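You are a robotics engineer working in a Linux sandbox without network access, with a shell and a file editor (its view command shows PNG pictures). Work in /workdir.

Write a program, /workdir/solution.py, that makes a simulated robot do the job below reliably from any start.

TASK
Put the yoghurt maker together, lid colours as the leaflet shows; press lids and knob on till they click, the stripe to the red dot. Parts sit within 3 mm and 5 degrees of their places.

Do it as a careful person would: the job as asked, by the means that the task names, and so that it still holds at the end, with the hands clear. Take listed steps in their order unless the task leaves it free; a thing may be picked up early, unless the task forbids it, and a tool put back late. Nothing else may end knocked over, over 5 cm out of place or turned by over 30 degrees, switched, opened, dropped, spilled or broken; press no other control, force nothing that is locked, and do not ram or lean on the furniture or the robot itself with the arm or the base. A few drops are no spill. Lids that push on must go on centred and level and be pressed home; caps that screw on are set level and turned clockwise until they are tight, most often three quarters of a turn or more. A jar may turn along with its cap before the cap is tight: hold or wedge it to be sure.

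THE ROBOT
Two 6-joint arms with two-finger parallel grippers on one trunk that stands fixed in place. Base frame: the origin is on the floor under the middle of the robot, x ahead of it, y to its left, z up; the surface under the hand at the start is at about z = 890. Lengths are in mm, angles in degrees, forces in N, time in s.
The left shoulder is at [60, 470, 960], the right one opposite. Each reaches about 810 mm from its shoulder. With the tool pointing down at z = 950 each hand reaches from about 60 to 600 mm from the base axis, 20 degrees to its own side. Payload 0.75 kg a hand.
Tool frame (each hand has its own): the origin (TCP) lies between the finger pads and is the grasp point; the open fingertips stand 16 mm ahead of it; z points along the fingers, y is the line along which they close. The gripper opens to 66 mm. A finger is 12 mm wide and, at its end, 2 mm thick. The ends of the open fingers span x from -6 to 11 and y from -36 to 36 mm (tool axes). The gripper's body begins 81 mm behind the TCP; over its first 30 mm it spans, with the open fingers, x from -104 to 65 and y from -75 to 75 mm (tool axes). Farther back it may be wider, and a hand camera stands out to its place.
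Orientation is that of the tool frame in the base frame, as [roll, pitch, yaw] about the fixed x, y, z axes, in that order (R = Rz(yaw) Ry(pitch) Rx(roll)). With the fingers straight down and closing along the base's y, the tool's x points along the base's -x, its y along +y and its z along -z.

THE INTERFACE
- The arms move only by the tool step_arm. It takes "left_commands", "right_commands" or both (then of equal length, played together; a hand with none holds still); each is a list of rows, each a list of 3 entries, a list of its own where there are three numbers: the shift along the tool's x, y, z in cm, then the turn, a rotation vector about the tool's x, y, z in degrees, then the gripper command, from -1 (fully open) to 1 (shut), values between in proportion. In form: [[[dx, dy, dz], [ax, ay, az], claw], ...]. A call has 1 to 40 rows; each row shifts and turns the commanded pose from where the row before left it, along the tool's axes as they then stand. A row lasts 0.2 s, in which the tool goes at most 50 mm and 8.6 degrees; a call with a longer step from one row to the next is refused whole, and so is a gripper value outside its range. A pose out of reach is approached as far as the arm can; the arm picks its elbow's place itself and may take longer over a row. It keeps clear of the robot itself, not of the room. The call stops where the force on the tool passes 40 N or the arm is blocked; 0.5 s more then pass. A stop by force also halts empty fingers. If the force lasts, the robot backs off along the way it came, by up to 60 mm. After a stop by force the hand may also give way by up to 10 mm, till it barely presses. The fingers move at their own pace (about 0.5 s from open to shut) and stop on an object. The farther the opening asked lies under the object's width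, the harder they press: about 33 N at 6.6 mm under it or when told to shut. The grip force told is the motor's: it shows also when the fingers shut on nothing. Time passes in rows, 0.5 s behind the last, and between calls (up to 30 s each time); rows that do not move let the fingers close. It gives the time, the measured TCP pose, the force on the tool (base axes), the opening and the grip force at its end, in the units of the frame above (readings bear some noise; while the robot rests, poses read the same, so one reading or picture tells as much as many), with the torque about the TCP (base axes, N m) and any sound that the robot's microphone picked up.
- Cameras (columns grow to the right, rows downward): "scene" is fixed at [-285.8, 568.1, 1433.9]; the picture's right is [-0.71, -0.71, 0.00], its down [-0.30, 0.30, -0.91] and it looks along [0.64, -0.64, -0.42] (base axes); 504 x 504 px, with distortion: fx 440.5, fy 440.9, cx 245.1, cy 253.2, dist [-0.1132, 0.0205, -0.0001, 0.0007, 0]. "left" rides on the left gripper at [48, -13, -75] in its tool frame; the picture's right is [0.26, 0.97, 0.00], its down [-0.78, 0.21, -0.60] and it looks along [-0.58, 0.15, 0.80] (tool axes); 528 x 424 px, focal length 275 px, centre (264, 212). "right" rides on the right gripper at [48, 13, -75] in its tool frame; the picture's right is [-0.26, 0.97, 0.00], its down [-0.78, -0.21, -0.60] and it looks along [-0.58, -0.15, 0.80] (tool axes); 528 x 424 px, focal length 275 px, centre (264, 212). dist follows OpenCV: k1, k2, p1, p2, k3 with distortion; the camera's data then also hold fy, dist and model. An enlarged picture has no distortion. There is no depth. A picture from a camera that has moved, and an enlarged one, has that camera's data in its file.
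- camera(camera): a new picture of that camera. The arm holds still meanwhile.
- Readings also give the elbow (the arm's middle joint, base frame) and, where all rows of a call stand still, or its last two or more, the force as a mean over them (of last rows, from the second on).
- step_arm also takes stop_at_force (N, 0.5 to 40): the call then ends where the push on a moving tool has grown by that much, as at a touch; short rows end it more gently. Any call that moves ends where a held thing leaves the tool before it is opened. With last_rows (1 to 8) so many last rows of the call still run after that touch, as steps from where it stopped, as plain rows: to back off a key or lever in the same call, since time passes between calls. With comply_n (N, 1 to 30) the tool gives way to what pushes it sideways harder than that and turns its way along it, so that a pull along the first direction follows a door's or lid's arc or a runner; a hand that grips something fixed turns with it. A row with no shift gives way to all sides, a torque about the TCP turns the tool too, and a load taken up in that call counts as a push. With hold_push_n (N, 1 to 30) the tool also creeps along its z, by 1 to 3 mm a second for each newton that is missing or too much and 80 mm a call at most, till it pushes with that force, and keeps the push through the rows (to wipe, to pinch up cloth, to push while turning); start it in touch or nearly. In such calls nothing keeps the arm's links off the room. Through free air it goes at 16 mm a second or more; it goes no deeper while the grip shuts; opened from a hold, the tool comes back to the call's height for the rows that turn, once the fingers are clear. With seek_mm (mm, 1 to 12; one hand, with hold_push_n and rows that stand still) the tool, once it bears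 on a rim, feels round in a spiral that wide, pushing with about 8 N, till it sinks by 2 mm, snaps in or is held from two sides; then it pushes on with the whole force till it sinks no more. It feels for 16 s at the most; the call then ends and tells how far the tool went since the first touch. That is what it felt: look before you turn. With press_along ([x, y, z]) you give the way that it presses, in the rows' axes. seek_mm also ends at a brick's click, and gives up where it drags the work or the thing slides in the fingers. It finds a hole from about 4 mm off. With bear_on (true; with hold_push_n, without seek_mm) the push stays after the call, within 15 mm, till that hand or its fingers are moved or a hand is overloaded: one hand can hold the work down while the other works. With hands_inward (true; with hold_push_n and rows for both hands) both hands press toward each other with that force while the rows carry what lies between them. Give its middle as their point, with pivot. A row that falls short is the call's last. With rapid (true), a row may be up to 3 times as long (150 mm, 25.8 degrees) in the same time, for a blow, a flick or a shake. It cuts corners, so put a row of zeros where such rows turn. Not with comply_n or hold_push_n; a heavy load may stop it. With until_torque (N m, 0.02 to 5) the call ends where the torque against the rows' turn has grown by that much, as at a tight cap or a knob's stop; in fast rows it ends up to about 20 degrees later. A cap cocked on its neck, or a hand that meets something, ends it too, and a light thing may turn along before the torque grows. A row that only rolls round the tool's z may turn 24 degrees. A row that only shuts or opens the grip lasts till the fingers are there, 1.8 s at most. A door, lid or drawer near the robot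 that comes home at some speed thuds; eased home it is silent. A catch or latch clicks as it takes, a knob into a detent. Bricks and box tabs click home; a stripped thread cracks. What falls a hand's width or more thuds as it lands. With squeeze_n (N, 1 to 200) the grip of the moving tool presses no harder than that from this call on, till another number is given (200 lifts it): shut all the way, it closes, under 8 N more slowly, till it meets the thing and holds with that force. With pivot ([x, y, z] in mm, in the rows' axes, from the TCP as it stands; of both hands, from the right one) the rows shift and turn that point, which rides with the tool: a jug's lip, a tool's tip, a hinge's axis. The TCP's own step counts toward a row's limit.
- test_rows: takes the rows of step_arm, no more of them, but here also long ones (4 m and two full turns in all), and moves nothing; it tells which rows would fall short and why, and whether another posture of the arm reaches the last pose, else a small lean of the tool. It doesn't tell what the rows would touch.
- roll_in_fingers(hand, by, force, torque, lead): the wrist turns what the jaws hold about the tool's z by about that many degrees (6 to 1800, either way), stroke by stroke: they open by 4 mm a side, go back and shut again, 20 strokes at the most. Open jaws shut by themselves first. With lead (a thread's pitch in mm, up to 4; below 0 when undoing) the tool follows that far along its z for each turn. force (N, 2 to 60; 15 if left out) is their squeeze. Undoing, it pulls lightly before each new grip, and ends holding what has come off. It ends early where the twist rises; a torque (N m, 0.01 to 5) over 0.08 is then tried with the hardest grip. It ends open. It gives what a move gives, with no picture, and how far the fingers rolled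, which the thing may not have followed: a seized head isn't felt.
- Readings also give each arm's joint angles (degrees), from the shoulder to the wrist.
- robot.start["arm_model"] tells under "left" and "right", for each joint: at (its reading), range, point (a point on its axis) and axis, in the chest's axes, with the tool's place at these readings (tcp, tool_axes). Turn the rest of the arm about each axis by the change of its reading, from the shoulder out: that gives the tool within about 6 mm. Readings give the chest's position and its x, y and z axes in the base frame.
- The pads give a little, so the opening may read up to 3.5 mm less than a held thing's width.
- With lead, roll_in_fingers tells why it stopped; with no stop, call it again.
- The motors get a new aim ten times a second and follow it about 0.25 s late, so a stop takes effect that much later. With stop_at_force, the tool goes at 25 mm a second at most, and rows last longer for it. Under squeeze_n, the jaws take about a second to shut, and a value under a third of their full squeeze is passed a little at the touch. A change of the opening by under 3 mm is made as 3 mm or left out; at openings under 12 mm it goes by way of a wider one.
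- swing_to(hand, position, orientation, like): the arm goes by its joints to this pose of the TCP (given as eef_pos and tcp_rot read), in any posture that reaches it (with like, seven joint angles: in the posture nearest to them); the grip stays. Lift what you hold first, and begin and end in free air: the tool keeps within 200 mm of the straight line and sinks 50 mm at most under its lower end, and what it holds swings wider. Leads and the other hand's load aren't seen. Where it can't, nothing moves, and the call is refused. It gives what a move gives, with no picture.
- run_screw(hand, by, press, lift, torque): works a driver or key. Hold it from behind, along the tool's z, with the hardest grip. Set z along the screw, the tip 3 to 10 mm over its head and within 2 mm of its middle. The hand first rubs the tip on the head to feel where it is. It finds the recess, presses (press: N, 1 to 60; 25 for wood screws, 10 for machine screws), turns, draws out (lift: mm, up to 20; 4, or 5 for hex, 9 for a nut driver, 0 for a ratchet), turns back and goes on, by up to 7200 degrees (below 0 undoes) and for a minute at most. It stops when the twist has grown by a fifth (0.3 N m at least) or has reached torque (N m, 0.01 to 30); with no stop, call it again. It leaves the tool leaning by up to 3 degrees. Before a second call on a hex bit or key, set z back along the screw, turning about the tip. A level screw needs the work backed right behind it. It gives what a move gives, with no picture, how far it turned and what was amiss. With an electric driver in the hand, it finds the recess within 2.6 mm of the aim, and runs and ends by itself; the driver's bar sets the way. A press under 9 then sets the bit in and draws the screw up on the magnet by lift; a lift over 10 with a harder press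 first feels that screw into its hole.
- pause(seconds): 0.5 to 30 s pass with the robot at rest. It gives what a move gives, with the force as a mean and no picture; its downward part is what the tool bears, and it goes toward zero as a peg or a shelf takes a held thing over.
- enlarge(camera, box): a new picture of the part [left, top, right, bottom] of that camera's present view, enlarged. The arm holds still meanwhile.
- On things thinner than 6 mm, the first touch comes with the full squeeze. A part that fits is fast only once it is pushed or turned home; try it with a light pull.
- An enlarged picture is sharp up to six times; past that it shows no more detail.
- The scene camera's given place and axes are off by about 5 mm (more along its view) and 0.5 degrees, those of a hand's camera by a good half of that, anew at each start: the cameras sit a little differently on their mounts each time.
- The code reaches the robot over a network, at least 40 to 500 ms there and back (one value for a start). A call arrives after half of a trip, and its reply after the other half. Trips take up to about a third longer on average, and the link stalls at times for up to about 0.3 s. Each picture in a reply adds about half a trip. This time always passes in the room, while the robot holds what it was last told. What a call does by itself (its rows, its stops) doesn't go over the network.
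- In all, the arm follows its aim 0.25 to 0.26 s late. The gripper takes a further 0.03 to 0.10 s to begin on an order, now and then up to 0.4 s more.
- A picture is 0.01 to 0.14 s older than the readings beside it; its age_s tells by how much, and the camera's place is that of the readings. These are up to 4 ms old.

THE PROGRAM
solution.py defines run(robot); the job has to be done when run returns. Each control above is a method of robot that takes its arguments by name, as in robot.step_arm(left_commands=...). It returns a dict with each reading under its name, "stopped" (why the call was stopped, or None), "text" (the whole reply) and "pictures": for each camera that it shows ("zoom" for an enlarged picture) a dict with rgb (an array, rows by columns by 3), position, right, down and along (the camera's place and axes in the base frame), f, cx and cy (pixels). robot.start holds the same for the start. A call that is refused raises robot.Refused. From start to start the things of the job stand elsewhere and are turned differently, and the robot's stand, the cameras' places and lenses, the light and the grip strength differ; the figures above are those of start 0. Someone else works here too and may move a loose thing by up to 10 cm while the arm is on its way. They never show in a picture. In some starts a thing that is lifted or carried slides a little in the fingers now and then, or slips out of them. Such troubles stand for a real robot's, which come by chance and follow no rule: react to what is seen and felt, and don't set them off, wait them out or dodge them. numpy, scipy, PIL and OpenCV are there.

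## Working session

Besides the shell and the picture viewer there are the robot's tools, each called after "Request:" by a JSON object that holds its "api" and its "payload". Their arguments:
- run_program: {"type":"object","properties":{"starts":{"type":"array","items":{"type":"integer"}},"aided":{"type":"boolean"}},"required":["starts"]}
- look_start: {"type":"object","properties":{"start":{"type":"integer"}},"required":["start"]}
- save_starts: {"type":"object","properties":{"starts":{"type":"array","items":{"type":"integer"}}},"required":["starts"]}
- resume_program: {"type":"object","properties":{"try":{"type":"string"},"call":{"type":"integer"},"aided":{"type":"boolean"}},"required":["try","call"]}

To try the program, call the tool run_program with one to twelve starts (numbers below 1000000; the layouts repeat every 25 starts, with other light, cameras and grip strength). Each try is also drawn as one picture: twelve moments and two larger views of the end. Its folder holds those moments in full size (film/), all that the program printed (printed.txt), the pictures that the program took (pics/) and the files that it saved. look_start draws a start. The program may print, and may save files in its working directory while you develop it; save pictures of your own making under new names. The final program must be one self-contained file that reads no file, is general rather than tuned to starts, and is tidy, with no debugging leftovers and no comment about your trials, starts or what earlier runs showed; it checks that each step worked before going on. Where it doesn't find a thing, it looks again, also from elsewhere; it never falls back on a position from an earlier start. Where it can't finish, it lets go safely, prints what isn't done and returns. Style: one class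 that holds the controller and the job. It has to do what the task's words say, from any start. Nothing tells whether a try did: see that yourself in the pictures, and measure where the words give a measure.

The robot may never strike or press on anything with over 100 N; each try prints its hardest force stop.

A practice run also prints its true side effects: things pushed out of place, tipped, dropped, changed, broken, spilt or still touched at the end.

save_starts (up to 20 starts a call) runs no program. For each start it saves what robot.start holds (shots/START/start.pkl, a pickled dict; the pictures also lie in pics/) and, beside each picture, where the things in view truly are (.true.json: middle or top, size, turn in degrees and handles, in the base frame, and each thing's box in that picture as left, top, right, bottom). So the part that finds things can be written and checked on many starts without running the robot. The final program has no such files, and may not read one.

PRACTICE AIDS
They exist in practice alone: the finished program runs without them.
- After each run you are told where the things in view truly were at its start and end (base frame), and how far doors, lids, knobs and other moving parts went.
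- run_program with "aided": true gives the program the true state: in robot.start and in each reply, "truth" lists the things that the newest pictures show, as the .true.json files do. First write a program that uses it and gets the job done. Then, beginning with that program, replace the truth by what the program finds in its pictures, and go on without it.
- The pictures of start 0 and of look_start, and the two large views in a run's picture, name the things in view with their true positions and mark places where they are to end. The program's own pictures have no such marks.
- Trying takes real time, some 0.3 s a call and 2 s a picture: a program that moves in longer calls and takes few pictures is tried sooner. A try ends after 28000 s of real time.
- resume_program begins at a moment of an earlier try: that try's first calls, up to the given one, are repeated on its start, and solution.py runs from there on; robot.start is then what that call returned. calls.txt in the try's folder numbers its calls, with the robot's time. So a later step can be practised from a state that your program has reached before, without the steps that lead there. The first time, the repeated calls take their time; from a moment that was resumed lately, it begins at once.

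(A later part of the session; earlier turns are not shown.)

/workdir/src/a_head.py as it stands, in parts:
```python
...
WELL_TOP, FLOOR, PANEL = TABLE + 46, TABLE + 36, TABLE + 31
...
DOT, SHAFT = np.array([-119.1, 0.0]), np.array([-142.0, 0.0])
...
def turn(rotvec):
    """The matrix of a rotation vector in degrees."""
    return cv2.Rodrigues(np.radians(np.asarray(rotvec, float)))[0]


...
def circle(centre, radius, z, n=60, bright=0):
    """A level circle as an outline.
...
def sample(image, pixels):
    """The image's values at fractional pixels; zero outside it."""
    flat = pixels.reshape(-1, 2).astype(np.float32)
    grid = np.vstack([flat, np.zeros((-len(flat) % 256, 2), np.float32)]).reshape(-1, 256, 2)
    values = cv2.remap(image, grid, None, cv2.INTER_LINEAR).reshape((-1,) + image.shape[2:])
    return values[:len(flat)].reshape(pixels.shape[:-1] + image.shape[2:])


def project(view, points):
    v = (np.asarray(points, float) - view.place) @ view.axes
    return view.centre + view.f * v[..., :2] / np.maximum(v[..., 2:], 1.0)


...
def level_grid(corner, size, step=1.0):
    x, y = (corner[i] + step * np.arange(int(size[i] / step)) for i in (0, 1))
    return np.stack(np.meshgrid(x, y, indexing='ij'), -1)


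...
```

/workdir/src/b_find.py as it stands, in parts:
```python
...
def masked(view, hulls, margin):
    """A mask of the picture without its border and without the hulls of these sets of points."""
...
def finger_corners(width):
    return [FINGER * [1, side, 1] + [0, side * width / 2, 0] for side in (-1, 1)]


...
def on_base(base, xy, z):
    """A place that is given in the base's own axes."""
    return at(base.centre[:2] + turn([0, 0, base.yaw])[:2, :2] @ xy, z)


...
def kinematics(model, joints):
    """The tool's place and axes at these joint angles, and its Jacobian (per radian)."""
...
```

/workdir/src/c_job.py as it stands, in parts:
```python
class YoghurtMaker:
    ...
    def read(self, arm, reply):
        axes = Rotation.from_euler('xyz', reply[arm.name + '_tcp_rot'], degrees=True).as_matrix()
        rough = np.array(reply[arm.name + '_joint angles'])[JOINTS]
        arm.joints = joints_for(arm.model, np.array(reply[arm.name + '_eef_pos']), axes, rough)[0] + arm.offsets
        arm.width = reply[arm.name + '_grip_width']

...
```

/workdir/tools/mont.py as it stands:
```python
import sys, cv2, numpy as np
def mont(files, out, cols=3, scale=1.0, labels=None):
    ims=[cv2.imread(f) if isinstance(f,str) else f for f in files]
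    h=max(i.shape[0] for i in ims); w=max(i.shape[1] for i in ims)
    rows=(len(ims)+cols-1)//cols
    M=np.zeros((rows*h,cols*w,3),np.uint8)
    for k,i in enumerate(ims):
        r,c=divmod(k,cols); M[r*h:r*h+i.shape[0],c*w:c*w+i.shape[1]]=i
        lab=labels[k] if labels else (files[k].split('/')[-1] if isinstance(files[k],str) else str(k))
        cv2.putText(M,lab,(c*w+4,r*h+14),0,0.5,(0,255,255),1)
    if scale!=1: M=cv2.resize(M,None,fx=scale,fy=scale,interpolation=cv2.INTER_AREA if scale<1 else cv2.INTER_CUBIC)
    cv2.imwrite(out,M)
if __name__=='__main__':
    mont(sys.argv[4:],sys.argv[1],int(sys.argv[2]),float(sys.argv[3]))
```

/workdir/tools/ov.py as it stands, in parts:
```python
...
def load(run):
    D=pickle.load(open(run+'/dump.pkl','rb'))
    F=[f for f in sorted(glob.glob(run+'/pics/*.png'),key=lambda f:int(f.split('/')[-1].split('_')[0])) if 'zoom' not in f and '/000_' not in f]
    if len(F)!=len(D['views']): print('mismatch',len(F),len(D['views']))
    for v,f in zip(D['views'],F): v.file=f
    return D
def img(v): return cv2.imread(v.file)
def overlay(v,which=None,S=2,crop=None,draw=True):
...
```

```bash
cd /workdir; grep -A32 '== jar 5' runs/026_start0/log.txt | cut -c1-230 | head -34; echo; grep -h -E "SETBACK|NEWPLACE" runs/026_start[1-5]/log.txt | cut -c1-200
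```

```text
[197 362] == jar 5
[200 369]  measure yoghurt jar True [ 636.66 -437.6   962.03] d [-0.34  0.4   0.03] (0.57/1.00 [0.7 0.4 0. ]) TRUE ghurt jar [637.0, -437.0] yaw -36.0 tilt 0 z [894.0, 962.0]
[202 371]  measure yoghurt jar True [ 636.89 -437.87  962.01] d [ 0.23 -0.27 -0.02] (0.60/1.00 [ 0.2 -0.3 -0. ]) TRUE ghurt jar [637.0, -437.0] yaw -36.0 tilt 0 z [894.0, 962.0]
[203 373]  hover [ 636.89 -437.87  945.01] calls 1 miss [-0.04 -0.14] h 33.2 tilt 34 
[204 376]  lower right none calls 1 above -0.2 miss [0.34 0.59] F [-8.7, 0.5, 2.0]
[205 378]  grip 48.8 moved [-0.01 -0.   -0.12]
[208 385]   #NEWPLACE yoghurt jar [633.0, -451.0, 919.0] 7.0 90
[208 385]   TEXT step_arm ['heard: thud', 'stopped in row 7 (right hand): the held thing left the tool; the commanded pose is now the measured one']
[208 385] !! SETBACK RuntimeError: the right arm stopped: stopped in row 7 (right hand): the held thing left the tool; the commanded pose is now the measured one
[222 406] survey right {'blue': [(467, -462, 0.89)], 'orange': [(383, -266, 0.86)], 'black': [(384, -352, 0.83)], 'green': [(365, -427, 0.82)], 'jar': [(625, -266, 0.53), (251, -291, 0.28)], 'knob': [(460, -361, 0.85), (243, -271,
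[225 420]  measure yoghurt jar False [ 251. -291.  962.] d [0. 0. 0.] (0.25/1.00 [-1.5  0.1  0. ]) (0.23/0.55 [-0.4  2.2  0. ]) (0.08/0.72 [0.6 0.2 0. ]) TRUE ghurt jar [417.0, -23.0] yaw -51.0 tilt 0 z [926.0, 994.0]
[225 420] !! SETBACK RuntimeError: the part is not where it was seen
[239 442] survey right {'orange': [(385, -267, 0.89)], 'blue': [(468, -463, 0.84)], 'black': [(384, -352, 0.8)], 'green': [(366, -429, 0.8)], 'jar': [(625, -265, 0.44), (240, -230, 0.3)], 'knob': [(461, -361, 0.91), (279, -162, 0.
[242 455]  measure yoghurt jar False [ 240. -230.  962.] d [0. 0. 0.] (0.25/1.00 [-5.1 -0.1  0. ]) (0.18/1.00 [-0.8 -0.1  0. ]) (0.29/1.00 [-0.3 -0.4  0. ]) TRUE ghurt jar [417.0, -23.0] yaw -51.0 tilt 0 z [926.0, 994.0]
[242 455] !! SETBACK RuntimeError: the part is not where it was seen
[256 476] survey right {'orange': [(384, -266, 0.86)], 'blue': [(467, -462, 0.85)], 'black': [(384, -352, 0.81)], 'green': [(365, -428, 0.79)], 'jar': [(625, -266, 0.51)], 'knob': [(461, -360, 0.9), (253, -233, 0.57)]}
[259 487]  measure yoghurt jar True [ 624.99 -265.72  962.05] d [-0.01  0.28  0.05] (0.51/1.00 [-0.   0.3  0. ]) TRUE ghurt jar [625.0, -265.0] yaw -90.0 tilt 0 z [894.0, 962.0]
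[261 489]  measure yoghurt jar True [ 625.02 -265.92  962.09] d [ 0.03 -0.21  0.04] (0.49/1.00 [ 0.  -0.2  0. ]) TRUE ghurt jar [625.0, -265.0] yaw -90.0 tilt 0 z [894.0, 962.0]
[262 491]  hover [ 625.02 -265.92  945.09] calls 1 miss [ 0.81 -0.48] h 31.8 tilt 34 
[264 496]  lower right none calls 2 above 0.7 miss [ 0.86 -0.51] F [-8.0, -2.7, 2.1]
[265 498]  grip 47.7 moved [-0.03  0.8  -0.34]
[269 505]  load [11.23  0.94 -0.35] d [0.12 0.94 1.96] at [ 441.18 -166.28 1078.57] (0.74/0.87 [ 1.5  0.3 -1.6]) (0.74/0.86 [ 1.5  0.3 -1.6]) (0.74/0.86 [ 1.5  0.3 -1.6]) TRUE ghurt jar [440.0, -166.0] yaw -71.0 tilt 1 z [1011.0, 
[269 505]  base (array([480.25, -57.09, 936.  ]), 2.4, array([-0.,  0.])) (0.72/0.32 [0.  0.7 0. ]) ('TRUE', array([479.98, -55.95]), 2.0)
[277 519]  hover [ 483.22 -129.03  933.  ] calls 8 miss [ 0.83 -1.15] h 10.8 tilt 34 
[278 519]  load [10.07  0.81  1.4 ] d [-1.16 -0.13  1.75] at [ 482.61 -130.03 1009.27] (0.72/0.90 [-0.   0.1 -2.1]) (0.72/0.90 [-0.   0.1 -2.1]) (0.72/0.90 [-0.   0.1 -2.1]) TRUE ghurt jar [482.0, -130.0] yaw -70.0 tilt 1 z [943.0
[278 519]   hoverbase [ 0.51 -0.  ] (0.74/0.20 [ 0.5  0.7 -0. ])
[280 523]  lower right jar calls 2 above 2.8 miss [2.49 1.08] F [-9.6, -5.9, -0.4]
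[280 523]  land yoghurt jar True calls 11
[280 523]  release foot [ 485.71 -127.94  924.81]
[284 529]  base (array([480.35, -57.37, 936.  ]), 2.4, array([-0., -0.])) (0.75/0.47 [ 0.1  0.4 -0. ]) ('TRUE', array([479.98, -55.95]), 2.0)
[284 529]  measure yoghurt jar True [ 483.84 -128.57  994.04] d [-1.28 -1.61  1.24] (0.77/1.00 [-0.3  0.4  1.2]) TRUE ghurt jar [483.0, -128.0] yaw -70.0 tilt 0 z [926.0, 994.0]
[284 529]  spot [  0.53 -71.29] -2.3804160535445287
[284 529] == jar 4

[19 32]   #NEWPLACE yoghurt maker base [449.0, -46.0, 913.0] -88.0 0
[21 35]   #NEWPLACE yoghurt maker base [427.0, -44.0, 913.0] -87.0 0
[527 859]   #NEWPLACE purple jar lid [374.0, 235.0, 900.0] 92.0 0
[21 40]   #NEWPLACE yoghurt maker base [462.0, -39.0, 913.0] -85.0 0
[23 44]   #NEWPLACE yoghurt maker base [421.0, -35.0, 913.0] -85.0 0
[22 40]   #NEWPLACE yoghurt maker base [489.0, -37.0, 913.0] -90.0 0
[24 44]   #NEWPLACE yoghurt maker base [431.0, -34.0, 913.0] -86.0 0
[553 1008] !! SETBACK RuntimeError: the knob did not click
[602 1104] !! SETBACK RuntimeError: the knob did not click
[636 1178] !! SETBACK RuntimeError: the knob did not click
[681 1268] !! SETBACK RuntimeError: the knob did not click
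[733 1369] !! SETBACK RuntimeError: the knob did not click
[22 37]   #NEWPLACE yoghurt maker base [448.0, -39.0, 913.0] -95.0 0
[24 40]   #NEWPLACE yoghurt maker base [428.0, -37.0, 913.0] -94.0 0
[173 289]   #NEWPLACE yoghurt jar [577.0, -344.0, 928.0] -91.0 0
[174 289]   #NEWPLACE yoghurt jar [570.0, -338.0, 928.0] -91.0 0
[174 289] !! SETBACK RuntimeError: the part is not where it was seen
[19 36]   #NEWPLACE yoghurt maker base [503.0, -37.0, 913.0] -97.0 0
[21 41]   #NEWPLACE yoghurt maker base [433.0, -33.0, 913.0] -94.0 0
```

```bash
cd /workdir && sed -n '/== the knob/,/== the cover/p' runs/026_start3/log.txt | grep -v -E "measure|lower right none|  fits" | sed -E 's/\([0-9.]+\/[0-9.]+ \[[^]]*\]\)//g' | cut -c1-190 | head -64
```

```text
[506 920] == the knob
[517 944]  hover [ 460.83 -295.54  910.96] calls 1 miss [-0.12 -0.23] h 22.6 tilt 0 
[519 948]  grip 10.9 moved [ 0.39 -0.03  0.09]
[523 957]  load [1.87 0.25 1.15] d [-1.42  0.25 -1.29] at [ 335.14  -64.12 1043.91]    
[523 957]  base (array([455.21, -29.11, 936.21]), 4.1, array([-0.,  0.]))  ('TRUE', array([460.93, -31.91]), 4.0)
[525 961]  hover [313.58 -39.38 929.21] calls 2 miss [-0.17  0.29] h 7.8 tilt 0 
[526 961]  load [1.54 0.15 2.08] d [-0.33 -0.1   0.93] at [313.54 -39.44 960.12]    
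[526 961]   hoverbase [-1.95  0.64] 
[528 965]  lower right knob calls 2 above -1.4 miss [1.7  0.93] F [-7.2, -11.7, -2.4]
[531 969]  hover [313.58 -39.38 929.21] calls 2 miss [-0.19 -0.08] h 11.5 tilt 0 
[532 969]  load [1.58 0.22 1.92] d [ 0.04  0.07 -0.16] at [313.22 -39.39 964.85]    
[532 969]   hoverbase [-1.7  0.6] 
[534 973]  lower right knob calls 2 above 2.0 miss [1.17 1.06] F [-9.2, -16.9, 0.8]
[540 982]  hover [313.58 -39.38 929.21] calls 5 miss [-0.17 -0.  ] h 13.0 tilt 0 
[541 982]  load [1.68 0.22 1.79] d [ 0.09  0.   -0.12] at [313.47 -39.26 966.27]    
[541 982]   hoverbase [-1.55  0.88] 
[543 986]  lower right knob calls 2 above 3.6 miss [-0.28 -0.25] F [-1.8, -3.3, 8.3]
[543 986]  land knob True calls 20
[544 989]   press moved [ 0.2 -0.1 -0.2] F [4.4, 7.3, 30.6] False
[545 990]   press moved [ 0.1  -0.17 -0.39] F [4.8, 7.4, 37.1] False
[546 992]   press moved [-0.12 -0.06 -0.38] F [-3.6, -8.4, 6.5] False
[550 1002]  hover [ 460.83 -295.54  900.  ] calls 2 miss [-1.02 -0.41] h 11.4 tilt 0 
[551 1004]  lower right knob calls 1 above 5.4 miss [-1.23 -0.36] F [-7.5, -2.9, 7.7]
[551 1004]  release foot [ 459.6 -295.9  899.4]
[553 1008] !! SETBACK RuntimeError: the knob did not click
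[567 1042]  hover [ 458.88 -296.17  911.1 ] calls 1 miss [0.16 0.01] h 23.9 tilt 0 
[569 1046]  grip 10.9 moved [ 0.1  -0.01 -0.1 ]
[573 1054]  load [2.14 0.34 1.37] d [-1.01  0.34 -0.9 ] at [ 334.33  -64.1  1043.36]    
[573 1054]  base (array([455.05, -29.2 , 935.87]), 4.1, array([-0.,  0.]))  ('TRUE', array([460.93, -31.91]), 4.0)
[575 1058]  hover [313.42 -39.46 928.87] calls 2 miss [0.38 0.04] h 9.4 tilt 0 
[576 1058]  load [1.98 0.25 2.02] d [-0.17 -0.09  0.65] at [314.06 -39.48 961.53]    
[576 1058]   hoverbase [-1.34  0.74] 
[578 1062]  lower right knob calls 2 above 3.8 miss [0.84 0.12] F [0.1, 0.0, 6.4]
[582 1068]  hover [313.42 -39.46 928.87] calls 3 miss [0.22 0.2 ] h 10.9 tilt 0 
[583 1068]  load [1.76 0.19 2.62] d [-0.22 -0.06  0.6 ] at [313.46 -39.55 963.29]    
[583 1068]   hoverbase [-1.86  0.83] 
[585 1072]  lower right knob calls 2 above 2.5 miss [0.82 0.76] F [-4.7, -7.9, 1.3]
[588 1077]  hover [313.42 -39.46 928.87] calls 2 miss [ 0.18 -0.07] h 12.8 tilt 0 
[589 1077]  load [1.75 0.2  2.54] d [-0.01  0.01 -0.08] at [313.21 -39.66 965.58]    
[589 1077]   hoverbase [-1.5   0.78] 
[591 1081]  lower right knob calls 2 above 3.3 miss [ 0.5 -0.2] F [1.1, 0.5, 8.3]
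[591 1081]  land knob True calls 18
[592 1083]   press moved [0.17 0.01 0.02] F [-1.7, -3.5, 22.3] False
[593 1085]   press moved [-0.   -0.13 -0.41] F [0.9, 0.2, 31.1] False
[594 1086]   press moved [-0.3  -0.03 -0.31] F [-10.4, -17.0, -1.1] False
[599 1098]  hover [ 458.88 -296.17  900.  ] calls 3 miss [-0.34  0.04] h 10.6 tilt 0 
[600 1101]  lower right knob calls 1 above 6.1 miss [0.06 0.32] F [-13.8, -6.4, 5.4]
[600 1101]  release foot [ 458.94 -295.85  900.07]
[602 1104] !! SETBACK RuntimeError: the knob did not click
[614 1134]  hover [ 457.79 -295.82  910.48] calls 0 miss [-0.1   0.28] h 24.1 tilt 0 
[616 1139]  grip 10.9 moved [-0.2   0.59 -0.2 ]
[620 1147]  load [2.5  0.26 1.43] d [-0.31  0.26 -1.27] at [ 333.07  -62.97 1041.42]    
[620 1147]  base (array([455.11, -29.06, 936.02]), 4.1, array([-0.,  0.]))  ('TRUE', array([460.93, -31.91]), 4.0)
[623 1152]  hover [313.48 -39.33 929.02] calls 3 miss [-0.05  0.16] h 10.3 tilt 0 
[624 1152]  load [2.18 0.19 2.21] d [-0.32 -0.08  0.78] at [313.64 -39.51 962.17]    
[624 1152]   hoverbase [-1.46  0.57] 
[626 1156]  lower right knob calls 2 above 3.1 miss [0.44 0.1 ] F [-1.5, -1.5, 5.4]
[626 1156]  land knob True calls 6
[627 1158]   press moved [ 0.51  0.23 -0.39] F [-4.4, -8.1, 17.5] False
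[628 1160]   press moved [ 1.08  0.51 -1.63] F [-1.7, -3.8, 26.1] False
[629 1161]   press moved [ 0.88  0.61 -1.63] F [-5.6, -9.9, -0.3] False
[633 1172]  hover [ 457.79 -295.82  900.  ] calls 2 miss [0.18 0.43] h 14.1 tilt 0 
[634 1174]  lower right knob calls 1 above 9.4 miss [0.27 0.97] F [-9.9, -3.5, 9.8]
[634 1174]  release foot [ 458.05 -294.85  903.36]
```

```bash
cd /workdir && for s in 1 2 3 4 5; do echo "-- $s"; sed -n '/== the knob/,/== the cover/p' runs/026_start$s/log.txt | grep -E "lower right knob|press moved|hoverbase| base | spot" | sed -E 's/\([0-9.]+\/[0-9.]+ \[[^]]*\]\)//g; s/array//g; s/lower right knob calls//' | cut -c1-120 | awk -v s=$s '{a[NR]=$0} END{for(i=(s==3?NR-22:1);i<=NR;i++) print a[i]}'; done
```

```text
-- 1
[615 1001]  base (([465.26, -39.15, 938.17]), 4.1, ([-0.,  0.]))  ('TRUE', ([456.96, -41.43]), 3.0)
[618 1004]   hoverbase [-2.04  0.8 ] 
[620 1008]   2 above 1.2 miss [0.42 0.5 ] F [-5.6, -10.0, 0.2]
[621 1010]   press moved [-0.4   0.78 -7.02] F [-5.6, -7.2, 9.9] True
[622 1011]   press moved [-0.63  0.65 -7.24] F [-3.3, -5.3, -2.7] True
[626 1016]  base (([464.32, -38.24, 938.39]), 4.2, ([-0.,  0.]))  ('TRUE', ([456.93, -41.91]), 4.0)
[626 1016]  spot [-141.6    -0.23] 0.7362663039261399
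-- 2
[521 991]  base (([452.51, -31.05, 937.83]), 6.0, ([-0.,  0.]))  ('TRUE', ([450.89, -32.39]), 5.0)
[525 997]   hoverbase [-1.9   1.75] 
[527 1001]   2 above 1.3 miss [1.07 0.31] F [-5.6, -8.2, 1.0]
[530 1004]   hoverbase [-1.89  2.1 ] 
[532 1009]   2 above 1.5 miss [0.14 1.18] F [-8.1, -14.9, -2.1]
[538 1017]   hoverbase [-1.77  1.73] 
[540 1021]   2 above 2.1 miss [0.02 0.18] F [-7.0, -12.1, 1.1]
[541 1023]   press moved [ 0.39  0.98 -7.23] F [1.5, 1.9, 14.4] True
[542 1024]   press moved [ 0.39  1.08 -7.23] F [3.4, 5.0, 3.4] True
[546 1030]  base (([450.95, -29.9 , 939.09]), 6.1, ([-0.,  0.]))  ('TRUE', ([450.89, -32.39]), 5.0)
[546 1030]  spot [-139.98   -0.34] -1.0026190309044454
-- 3
[671 1247]   2 above 3.8 miss [ 0.05 -0.02] F [-5.5, -10.0, 3.5]
[672 1249]   press moved [ 0.2  0.  -0.1] F [-1.6, -4.3, 24.4] False
[673 1250]   press moved [ 0.2 -0.1 -0.1] F [-1.2, -0.6, 32.9] False
[674 1252]   press moved [-0.03 -0.02 -0.09] F [-1.0, -2.6, 8.6] False
[679 1265]   1 above 3.8 miss [0.31 0.3 ] F [-11.4, -5.7, 6.4]
[702 1315]  base (([455.16, -29.24, 936.05]), 4.1, ([-0.,  0.]))  ('TRUE', ([460.93, -31.91]), 4.0)
[711 1328]   hoverbase [-1.71  0.93] 
[713 1332]   2 above 2.5 miss [0.62 0.9 ] F [-1.9, -6.1, 3.1]
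[721 1343]   hoverbase [-1.61  0.82] 
[723 1347]   2 above 4.1 miss [-0.33  0.03] F [-8.7, -15.3, -0.7]
[724 1349]   press moved [ 0.17 -0.09 -0.08] F [-2.1, -5.9, 22.2] False
[725 1351]   press moved [ 0.07 -0.19 -0.18] F [-6.4, -11.8, 25.8] False
[726 1352]   press moved [-0.17 -0.08 -0.28] F [-9.7, -17.5, 2.2] False
[731 1365]   1 above 3.7 miss [0.37 0.06] F [-11.9, -5.5, 3.8]
[753 1414]  base (([455.14, -28.6 , 936.17]), 4.2, ([-0.,  0.]))  ('TRUE', ([460.93, -31.91]), 4.0)
[757 1420]   hoverbase [-1.5  0.1] 
[759 1424]   2 above 0.6 miss [1.7  0.57] F [1.7, 2.8, 5.3]
[767 1434]   hoverbase [-1.71  0.37] 
[769 1438]   2 above 3.0 miss [0.25 0.52] F [-0.8, -2.2, 7.1]
[770 1440]   press moved [ 1.82  0.07 -7.21] F [2.9, 1.6, 17.6] True
[771 1442]   press moved [ 1.69  0.25 -7.2 ] F [-4.0, -9.6, -4.7] True
[775 1447]  base (([453.5 , -28.53, 937.07]), 4.2, ([-0.,  0.]))  ('TRUE', ([460.93, -31.91]), 4.0)
[775 1447]  spot [-139.74    0.05] -0.38478030879693037
-- 4
[599 999]  base (([458.81, -37.12, 937.86]), -3.6, ([-0., -0.]))  ('TRUE', ([457.93, -38.09]), -4.0)
[608 1012]   hoverbase [-0.59  1.63] 
[610 1015]   2 above 0.9 miss [-0.83  1.27] F [-5.9, -10.6, 1.4]
[618 1025]   hoverbase [-0.72  1.37] 
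[620 1028]   2 above 1.2 miss [0.13 2.25] F [-11.9, -18.7, -1.2]
[626 1035]   hoverbase [-0.73  1.24] 
[628 1039]   2 above 1.7 miss [-0.23  1.52] F [-3.2, -7.0, 2.7]
[636 1049]   hoverbase [-0.5   1.38] 
[638 1052]   2 above 2.7 miss [1.47 2.08] F [-3.8, -6.8, 3.7]
[643 1058]   hoverbase [-0.66  1.55] 
[645 1061]   2 above 1.3 miss [0.01 0.88] F [-8.1, -12.8, 0.3]
[650 1067]   hoverbase [-0.7   1.66] 
[652 1071]   2 above 1.8 miss [-0.02  0.23] F [1.8, 1.3, 7.5]
[653 1073]   press moved [-0.64  1.3  -7.32] F [-3.2, -5.5, 12.5] True
[654 1074]   press moved [-1.04  0.85 -7.22] F [-5.6, -8.5, -4.8] True
[658 1078]  base (([457.86, -36.75, 938.67]), -3.5, ([-0.,  0.]))  ('TRUE', ([457.93, -39.09]), -4.0)
[658 1078]  spot [-141.93    0.31] 0.5725180142792201
-- 5
[585 1072]  base (([465.43, -37.99, 938.45]), -4.1, ([-0.,  0.]))  ('TRUE', ([462.93, -35.09]), -4.0)
[589 1078]   hoverbase [0.09 0.3 ] 
[590 1081]   1 above -0.4 miss [0.66 0.81] F [-5.2, -8.9, -1.2]
[593 1084]   hoverbase [ 0.16 -0.14] 
[595 1088]   2 above 1.1 miss [0.27 0.95] F [-6.8, -11.6, -0.4]
[599 1093]   hoverbase [ 0.31 -0.35] 
[601 1097]   2 above 1.2 miss [-0.19  0.49] F [-9.6, -16.1, -1.3]
[602 1099]   press moved [ 0.75  0.32 -5.31] F [0.4, -1.1, 15.7] False
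[603 1100]   press moved [ 0.92  0.71 -6.23] F [2.6, 4.7, 25.2] True
[604 1102]   press moved [ 0.79  0.58 -6.14] F [-5.5, -8.8, -3.8] True
[608 1107]  base (([465.59, -36.91, 938.86]), -4.0, ([-0.,  0.]))  ('TRUE', ([462.93, -35.09]), -4.0)
[608 1107]  spot [-141.78   -0.38] 0.6043685387681141
```

```bash
cd /workdir && cat tools/ov.py | head -30; python3 tools/ov.py runs/026_start3 523 526 775
```

```text
import sys,pickle,glob,numpy as np,cv2
sys.path.insert(0,'/workdir/tools')
from mont import mont
exec(open('/workdir/src/a_head.py').read()+open('/workdir/src/b_find.py').read())
def load(run):
    D=pickle.load(open(run+'/dump.pkl','rb'))
    F=[f for f in sorted(glob.glob(run+'/pics/*.png'),key=lambda f:int(f.split('/')[-1].split('_')[0])) if 'zoom' not in f and '/000_' not in f]
    if len(F)!=len(D['views']): print('mismatch',len(F),len(D['views']))
    for v,f in zip(D['views'],F): v.file=f
    return D
def img(v): return cv2.imread(v.file)
def overlay(v,which=None,S=2,crop=None,draw=True):
    im=cv2.resize(img(v),None,fx=S,fy=S,interpolation=cv2.INTER_CUBIC)
    cols=[(0,0,255),(0,255,0),(255,0,0),(0,255,255),(255,0,255),(255,255,0)]
    for i,(p,s,pl,ax) in enumerate(v.fits):
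        if not draw or which is not None and i not in which: continue
        w=Record(**{**vars(v),'place':pl,'axes':ax})
        for q in project(w,p): cv2.circle(im,tuple(((q+0.5)*S-0.5).round().astype(int)),0 if S<3 else 1,cols[i%6],-1)
    if crop: im=im[crop[1]*S:crop[3]*S,crop[0]*S:crop[2]*S]
    cv2.putText(im,str(v.call),(30,30),0,0.7,(0,0,255),2)
    return im
if __name__=='__main__':
    D=load(sys.argv[1]); calls=[int(a) for a in sys.argv[2:] if a.isdigit()]
    ims=[overlay(v,draw='raw' not in sys.argv) for v in D['views'] if v.call in calls]
    mont(ims,'/workdir/view/a.png',min(2,len(ims)),0.75 if len(ims)>2 else 1)
```

View /workdir/view/a.png

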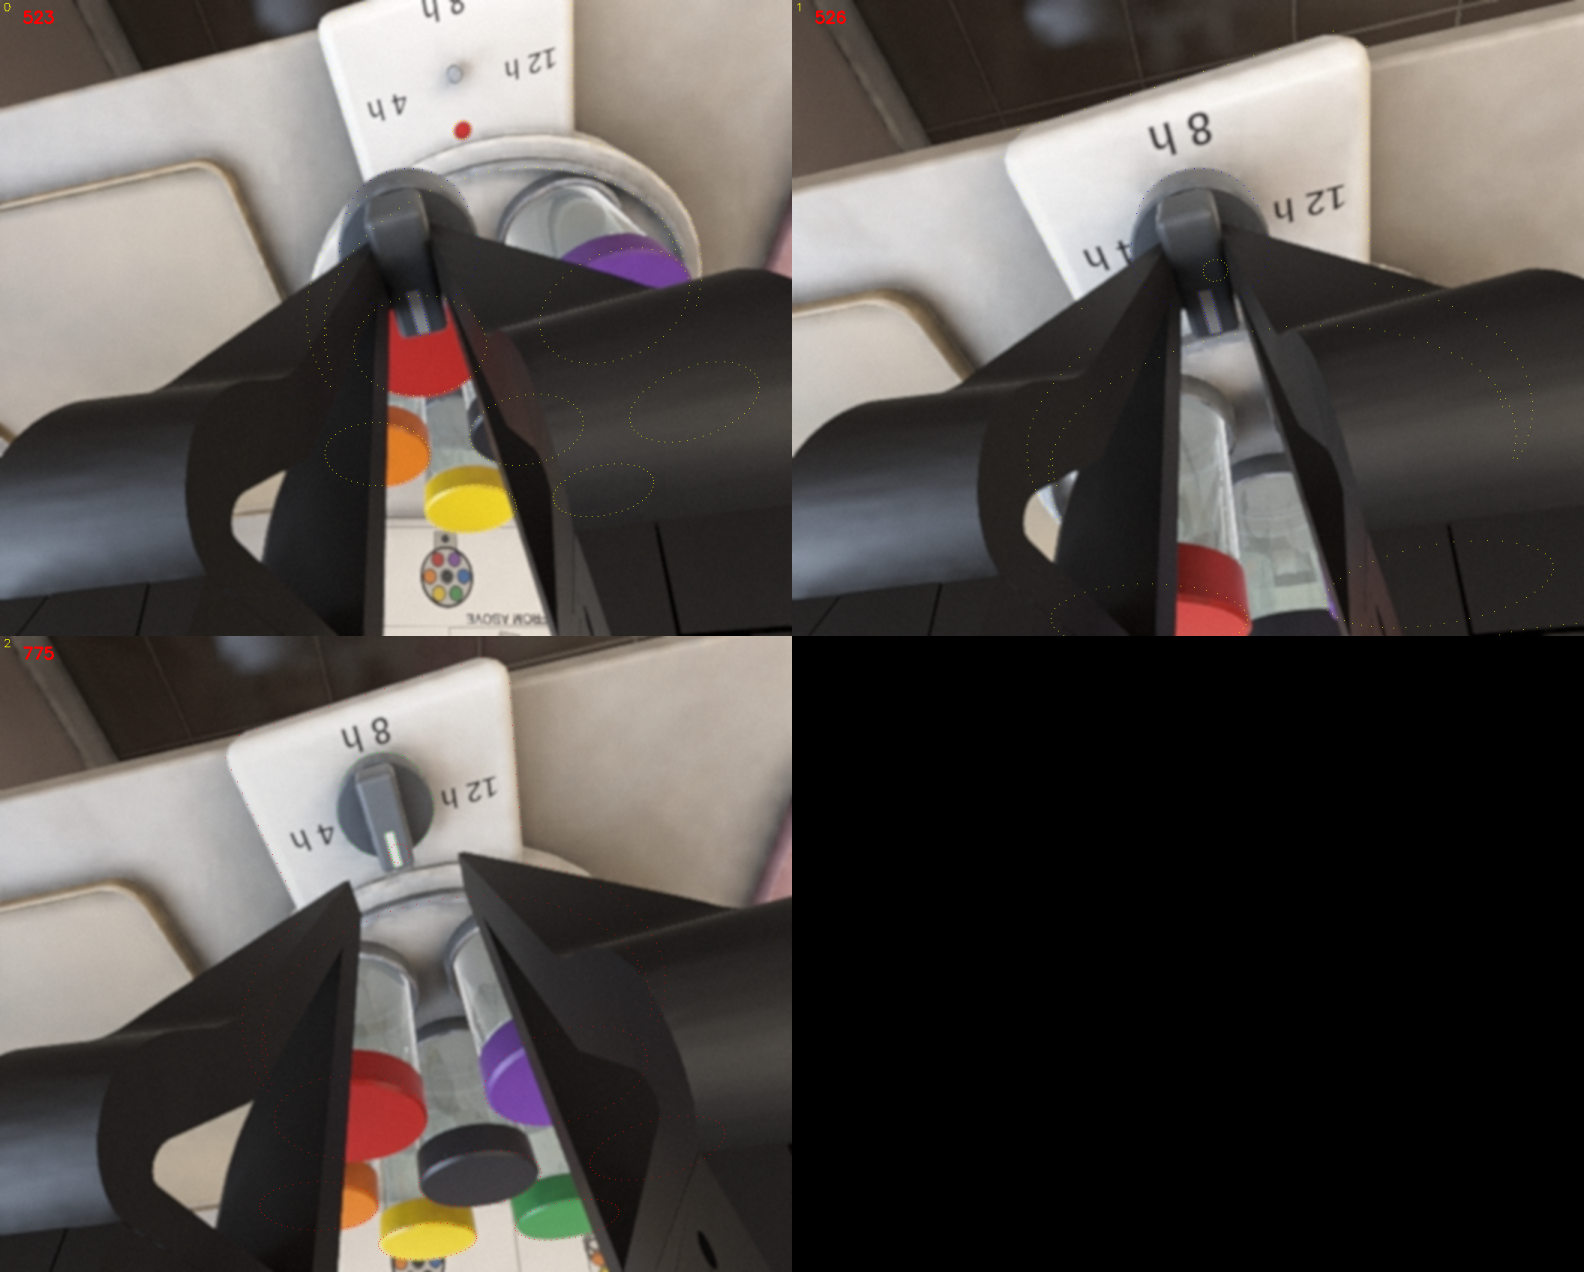

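```bash
cd /workdir && cat > tools/t10.py <<'EOF'
import sys,re; sys.path.insert(0,'/workdir/tools')
from ov import *
ims=[]
for run in sys.argv[1:]:
    D=load(run); L=open(run+'/log.txt').read(); L=L[L.index('== the knob'):]
    m=re.search(r'\[(\d+) \d+\]  base \(array\(\[([^\]]*)\]\), ([-\d.]+)',L); call=int(m[1]); c=np.array(eval(m[2])); yaw=float(m[3])
    v=[v for v in D['views'] if v.call==call][0]; b=Record(centre=c,yaw=yaw); dz=c[2]-WELL_TOP
    p=project(v,on_base(b,SHAFT,PANEL+dz)).astype(int); S=6
    im=overlay(v,S=S,draw=False)
    for o,col in ((circle(on_base(b,SHAFT,0),3,PANEL+dz+8,24),(0,0,255)),(circle(on_base(b,DOT,0),4,PANEL+dz,24),(0,255,0))):
        for q in project(v,o[:,:3]): cv2.circle(im,tuple(((q+0.5)*S-0.5).round().astype(int)),1,col,-1)
    y0=max(p[1]-20,0); ims.append(im[y0*S:(y0+75)*S,(p[0]-22)*S:(p[0]+22)*S]); print(run,call,v.place,on_base(b,SHAFT,PANEL))
cv2.imwrite('/workdir/view/a.png',np.hstack(ims))
EOF
python3 tools/t10.py runs/026_start[1-5]
```

```text
runs/026_start1 615 [ 297.8686228   -66.24179959 1120.48634244] [323.62340882 -49.3026371  921.        ]
runs/026_start2 521 [ 287.14255423  -61.83992086 1120.06028538] [311.28789086 -45.89304178 921.        ]
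runs/026_start3 523 [ 288.70196677  -58.01344993 1118.39677788] [313.57340882 -39.2626371  921.        ]
runs/026_start4 599 [ 289.79710621  -37.38984124 1123.52418016] [317.09020456 -28.20374623 921.        ]
runs/026_start5 585 [ 296.80402511  -43.54439731 1123.40669305] [323.79340882 -27.8373629  921.        ]
```

View /workdir/view/a.png

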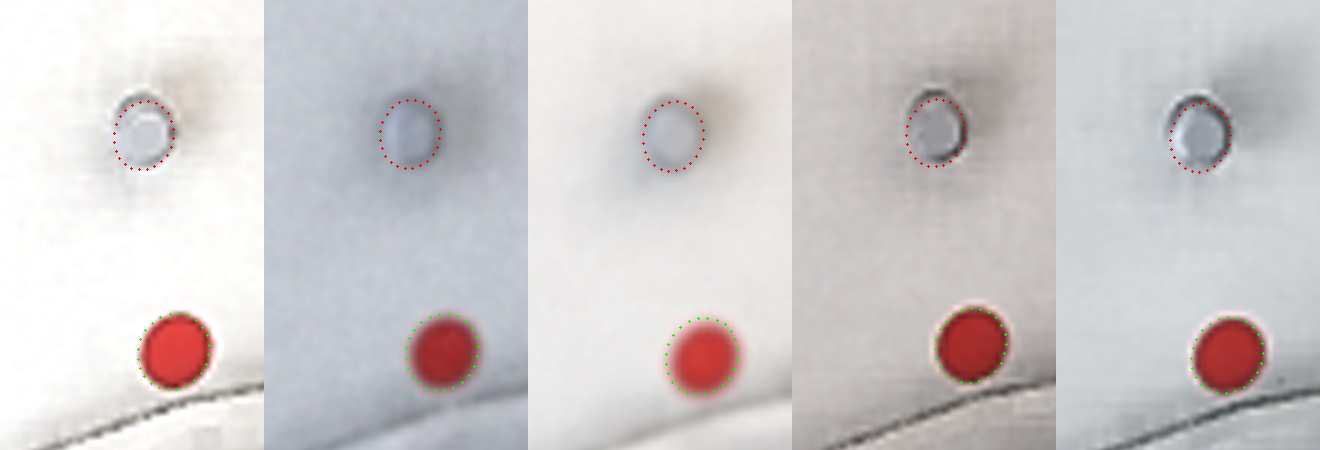

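```bash
cd /workdir && cat > tools/t11.py <<'EOF'
import sys,re; sys.path.insert(0,'/workdir/tools')
from ov import *
def panel_print(view, shaft, yaw, margin):
    grid = level_grid((-30 - margin, -44 - margin), (44 + 2 * margin, 88 + 2 * margin), 0.25)
    pixels = project(view, shaft + np.dstack([grid, np.zeros(grid.shape[:2])]) @ turn([0, 0, yaw]).T)
    light = np.log(sample(view.rgb, pixels).mean(-1) + 12).astype(np.float32)
    ink = np.maximum(cv2.morphologyEx(light, cv2.MORPH_BLACKHAT, np.ones((13, 13))) - 0.1, 0)
    return ink * cv2.erode(sample(view.clear, pixels), np.ones((9, 9)))
ims=[]
for run in sys.argv[1:]:
    D=load(run); L=open(run+'/log.txt').read(); L=L[L.index('== the knob'):L.index('== the cover')]
    arm=D['arms'][0]
    def prep(v,top):
        v.rgb=img(v)[...,::-1].copy(); pl,ax,_=kinematics(arm.model,v.readings+arm.offsets)
        hulls=[c@ax.T+pl for c in finger_corners(v.width)]; t=pl+ax@top
        v.clear=masked(v,hulls+[np.vstack([circle(t,17,z,16) for z in (t[2],t[2]-24)])[:,:3]],4); return v
    V={v.call:v for v in D['views']}; n=0
    for line in L.split('\n'):
        m=re.match(r'\[(\d+) \d+\]  load \[([^\]]*)\]',line)
        if m: top=np.array(m[2].split(),float)
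        m=re.match(r'\[(\d+) \d+\]  base \(array\(\[([^\]]*)\]\), ([-\d.]+)',line)
        if m:
            c=np.array(eval(m[2])); yaw=float(m[3]); sh=on_base(Record(centre=c,yaw=yaw),SHAFT,PANEL+c[2]-WELL_TOP); A=panel_print(prep(V[int(m[1])],top),sh,yaw,0); n=0
        m=re.match(r'\[(\d+) \d+\]   hoverbase',line)
        if m and n<2:
            n+=1; B=panel_print(prep(V[int(m[1])],top),sh,yaw,4); M=cv2.matchTemplate(B,A,cv2.TM_CCORR_NORMED); i=np.unravel_index(M.argmax(),M.shape)
            print(run[-1],m[1],(turn([0,0,yaw])[:2,:2]@(np.array(i)*0.25-4)).round(2),'%.2f'%M.max(),top)
    ims.append(np.vstack([cv2.copyMakeBorder(A,16,16,16,16,0),B]))
cv2.imwrite('/workdir/view/a.png',np.clip(np.hstack(ims)*400,0,255).astype(np.uint8)[::2,::2])
EOF
python3 tools/t11.py runs/026_start[1-5]
```

```text
1 618 [-0.3   0.73] 0.82 [3.07 0.35 2.99]
2 525 [0.34 1.54] 0.71 [ 1.44 -0.03  5.62]
2 530 [0.34 1.54] 0.77 [1.48 0.38 5.26]
3 526 [0.96 0.57] 0.68 [1.54 0.15 2.08]
3 532 [1.21 0.59] 0.72 [1.58 0.22 1.92]
3 576 [1.46 0.61] 0.75 [1.98 0.25 2.02]
3 583 [0.94 0.82] 0.77 [1.76 0.19 2.62]
3 624 [1.21 0.59] 0.83 [2.18 0.19 2.21]
3 662 [1.46 0.61] 0.76 [1.63 0.2  1.6 ]
3 669 [1.23 0.34] 0.79 [1.63 0.24 1.48]
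3 711 [1.19 0.84] 0.70 [1.86 0.28 1.96]
3 721 [1.19 0.84] 0.73 [1.94 0.31 1.92]
3 757 [1.25 0.09] 0.78 [1.12 0.09 2.2 ]
3 767 [1.23 0.34] 0.79 [1.09 0.17 1.85]
4 608 [-0.65  1.54] 0.81 [2.79 0.34 2.46]
4 618 [-0.67  1.29] 0.82 [2.95 0.37 2.19]
5 589 [0.3  0.73] 0.75 [2.78 0.2  1.1 ]
5 593 [0.32 0.98] 0.75 [2.89 0.24 0.91]
```

View /workdir/view/a.png

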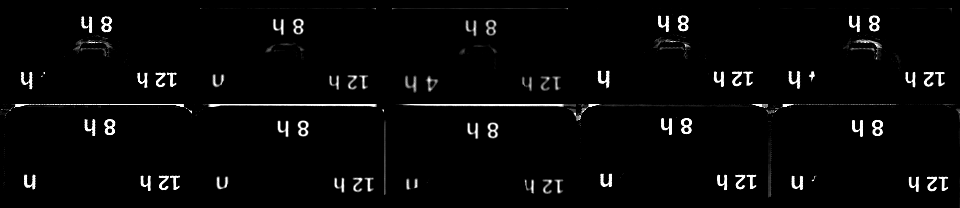

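```bash
cd /workdir && grep -H -B4 "left the tool" runs/0*/log.txt | grep -E "left the tool|grip |NEWPLACE" | grep -v SETBACK | cut -c1-200; echo; for r in runs/020_start? runs/026_start?; do echo -n "$r: "; grep " load " $r/log.txt | python3 -c "
import sys,re,numpy as np
o=[]
for l in sys.stdin:
    m=re.search(r'^\[(\d+).* d \[([^\]]*)\].*TRUE (\S+ \S+)',l)
    if not m: continue
    d=np.array(m[2].split(),float)
    if np.linalg.norm(d)>2.2: o.append('%s:%s(%.0f,%.0f,%.0f)'%(m[1],m[3][-4:].strip(),*d))
print(' '.join(o))"; done; sed -n 205,210p runs/026_start0/calls.txt | cut -c1-200
```

```text
runs/018_start0/log.txt-[116 242]  grip 10.9 moved [ 0.31 -0.42  0.  ]
runs/018_start0/log.txt:[117 244]   TEXT step_arm ['stopped in row 4 (right hand): the held thing left the tool; the commanded pose is now the measured one']
runs/018_start0/log.txt-[172 365]  grip 10.9 moved [ 0.17  0.41 -1.  ]
runs/018_start0/log.txt:[177 375]   TEXT step_arm ['heard: thud', 'stopped in row 4 (right hand): the held thing left the tool; the commanded pose is now the measured one']
runs/020_start1/log.txt-[136 227]  grip 48.8 moved [ 0.09  0.11 -0.43]
runs/020_start1/log.txt-[138 231]   #NEWPLACE yoghurt jar [543.0, -390.0, 928.0] -70.0 0
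runs/020_start1/log.txt:[138 231]   TEXT step_arm ['stopped in row 8 (right hand): the held thing left the tool; the commanded pose is now the measured one']
runs/020_start1/log.txt-[246 411]  grip 47.5 moved [0.22 0.28 0.12]
runs/020_start1/log.txt-[248 416]   #NEWPLACE yoghurt jar [537.0, -303.0, 928.0] -89.0 0
runs/020_start1/log.txt:[248 416]   TEXT step_arm ['stopped in row 7 (right hand): the held thing left the tool; the commanded pose is now the measured one']
runs/020_start3/log.txt-[366 650]   #NEWPLACE yoghurt maker base [431.0, -26.0, 913.0] -81.0 0
runs/020_start3/log.txt-[366 650]   #NEWPLACE green jar lid [424.0, -376.0, 900.0] 75.0 0
runs/020_start3/log.txt-[366 650]   #NEWPLACE blue jar lid [502.0, -356.0, 900.0] -87.0 0
runs/020_start3/log.txt:[366 650]   TEXT step_arm ['stopped in row 3 (right hand): the held thing left the tool; the commanded pose is now the measured one']
runs/026_start0/log.txt-[205 378]  grip 48.8 moved [-0.01 -0.   -0.12]
runs/026_start0/log.txt-[208 385]   #NEWPLACE yoghurt jar [633.0, -451.0, 919.0] 7.0 90
runs/026_start0/log.txt:[208 385]   TEXT step_arm ['heard: thud', 'stopped in row 7 (right hand): the held thing left the tool; the commanded pose is now the measured one']

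runs/020_start0: 
runs/020_start1: 380:jar(-5,1,7) 402:jar(-1,1,2)
runs/020_start2: 81:jar(-1,1,3) 105:jar(-1,1,3) 125:jar(-1,1,3) 146:jar(-1,1,3) 170:jar(-1,2,2) 191:jar(-2,1,4) 212:jar(-1,1,3)
runs/020_start3: 
runs/026_start0: 78:jar(1,1,3)
runs/026_start1: 234:jar(-1,1,2)
runs/026_start2: 79:jar(-2,1,3) 102:jar(-1,1,3) 123:jar(-1,1,3) 150:jar(-1,1,3) 174:jar(-2,1,3) 197:jar(-1,1,4) 225:jar(-2,2,2)
runs/026_start3: 224:jar(1,0,2)
runs/026_start4: 207:jar(-0,-1,2)
runs/026_start5: 77:jar(-0,1,2) 104:jar(-1,1,3) 126:jar(-0,1,2) 173:jar(-1,1,2) 195:jar(-1,1,2) 220:jar(-3,1,6) 247:jar(2,-0,0)
205 377.7 s step_arm
206 379.6 s step_arm
207 382.1 s step_arm
208 384.7 s step_arm
209 385.8 s step_arm
210 387.7 s step_arm
```

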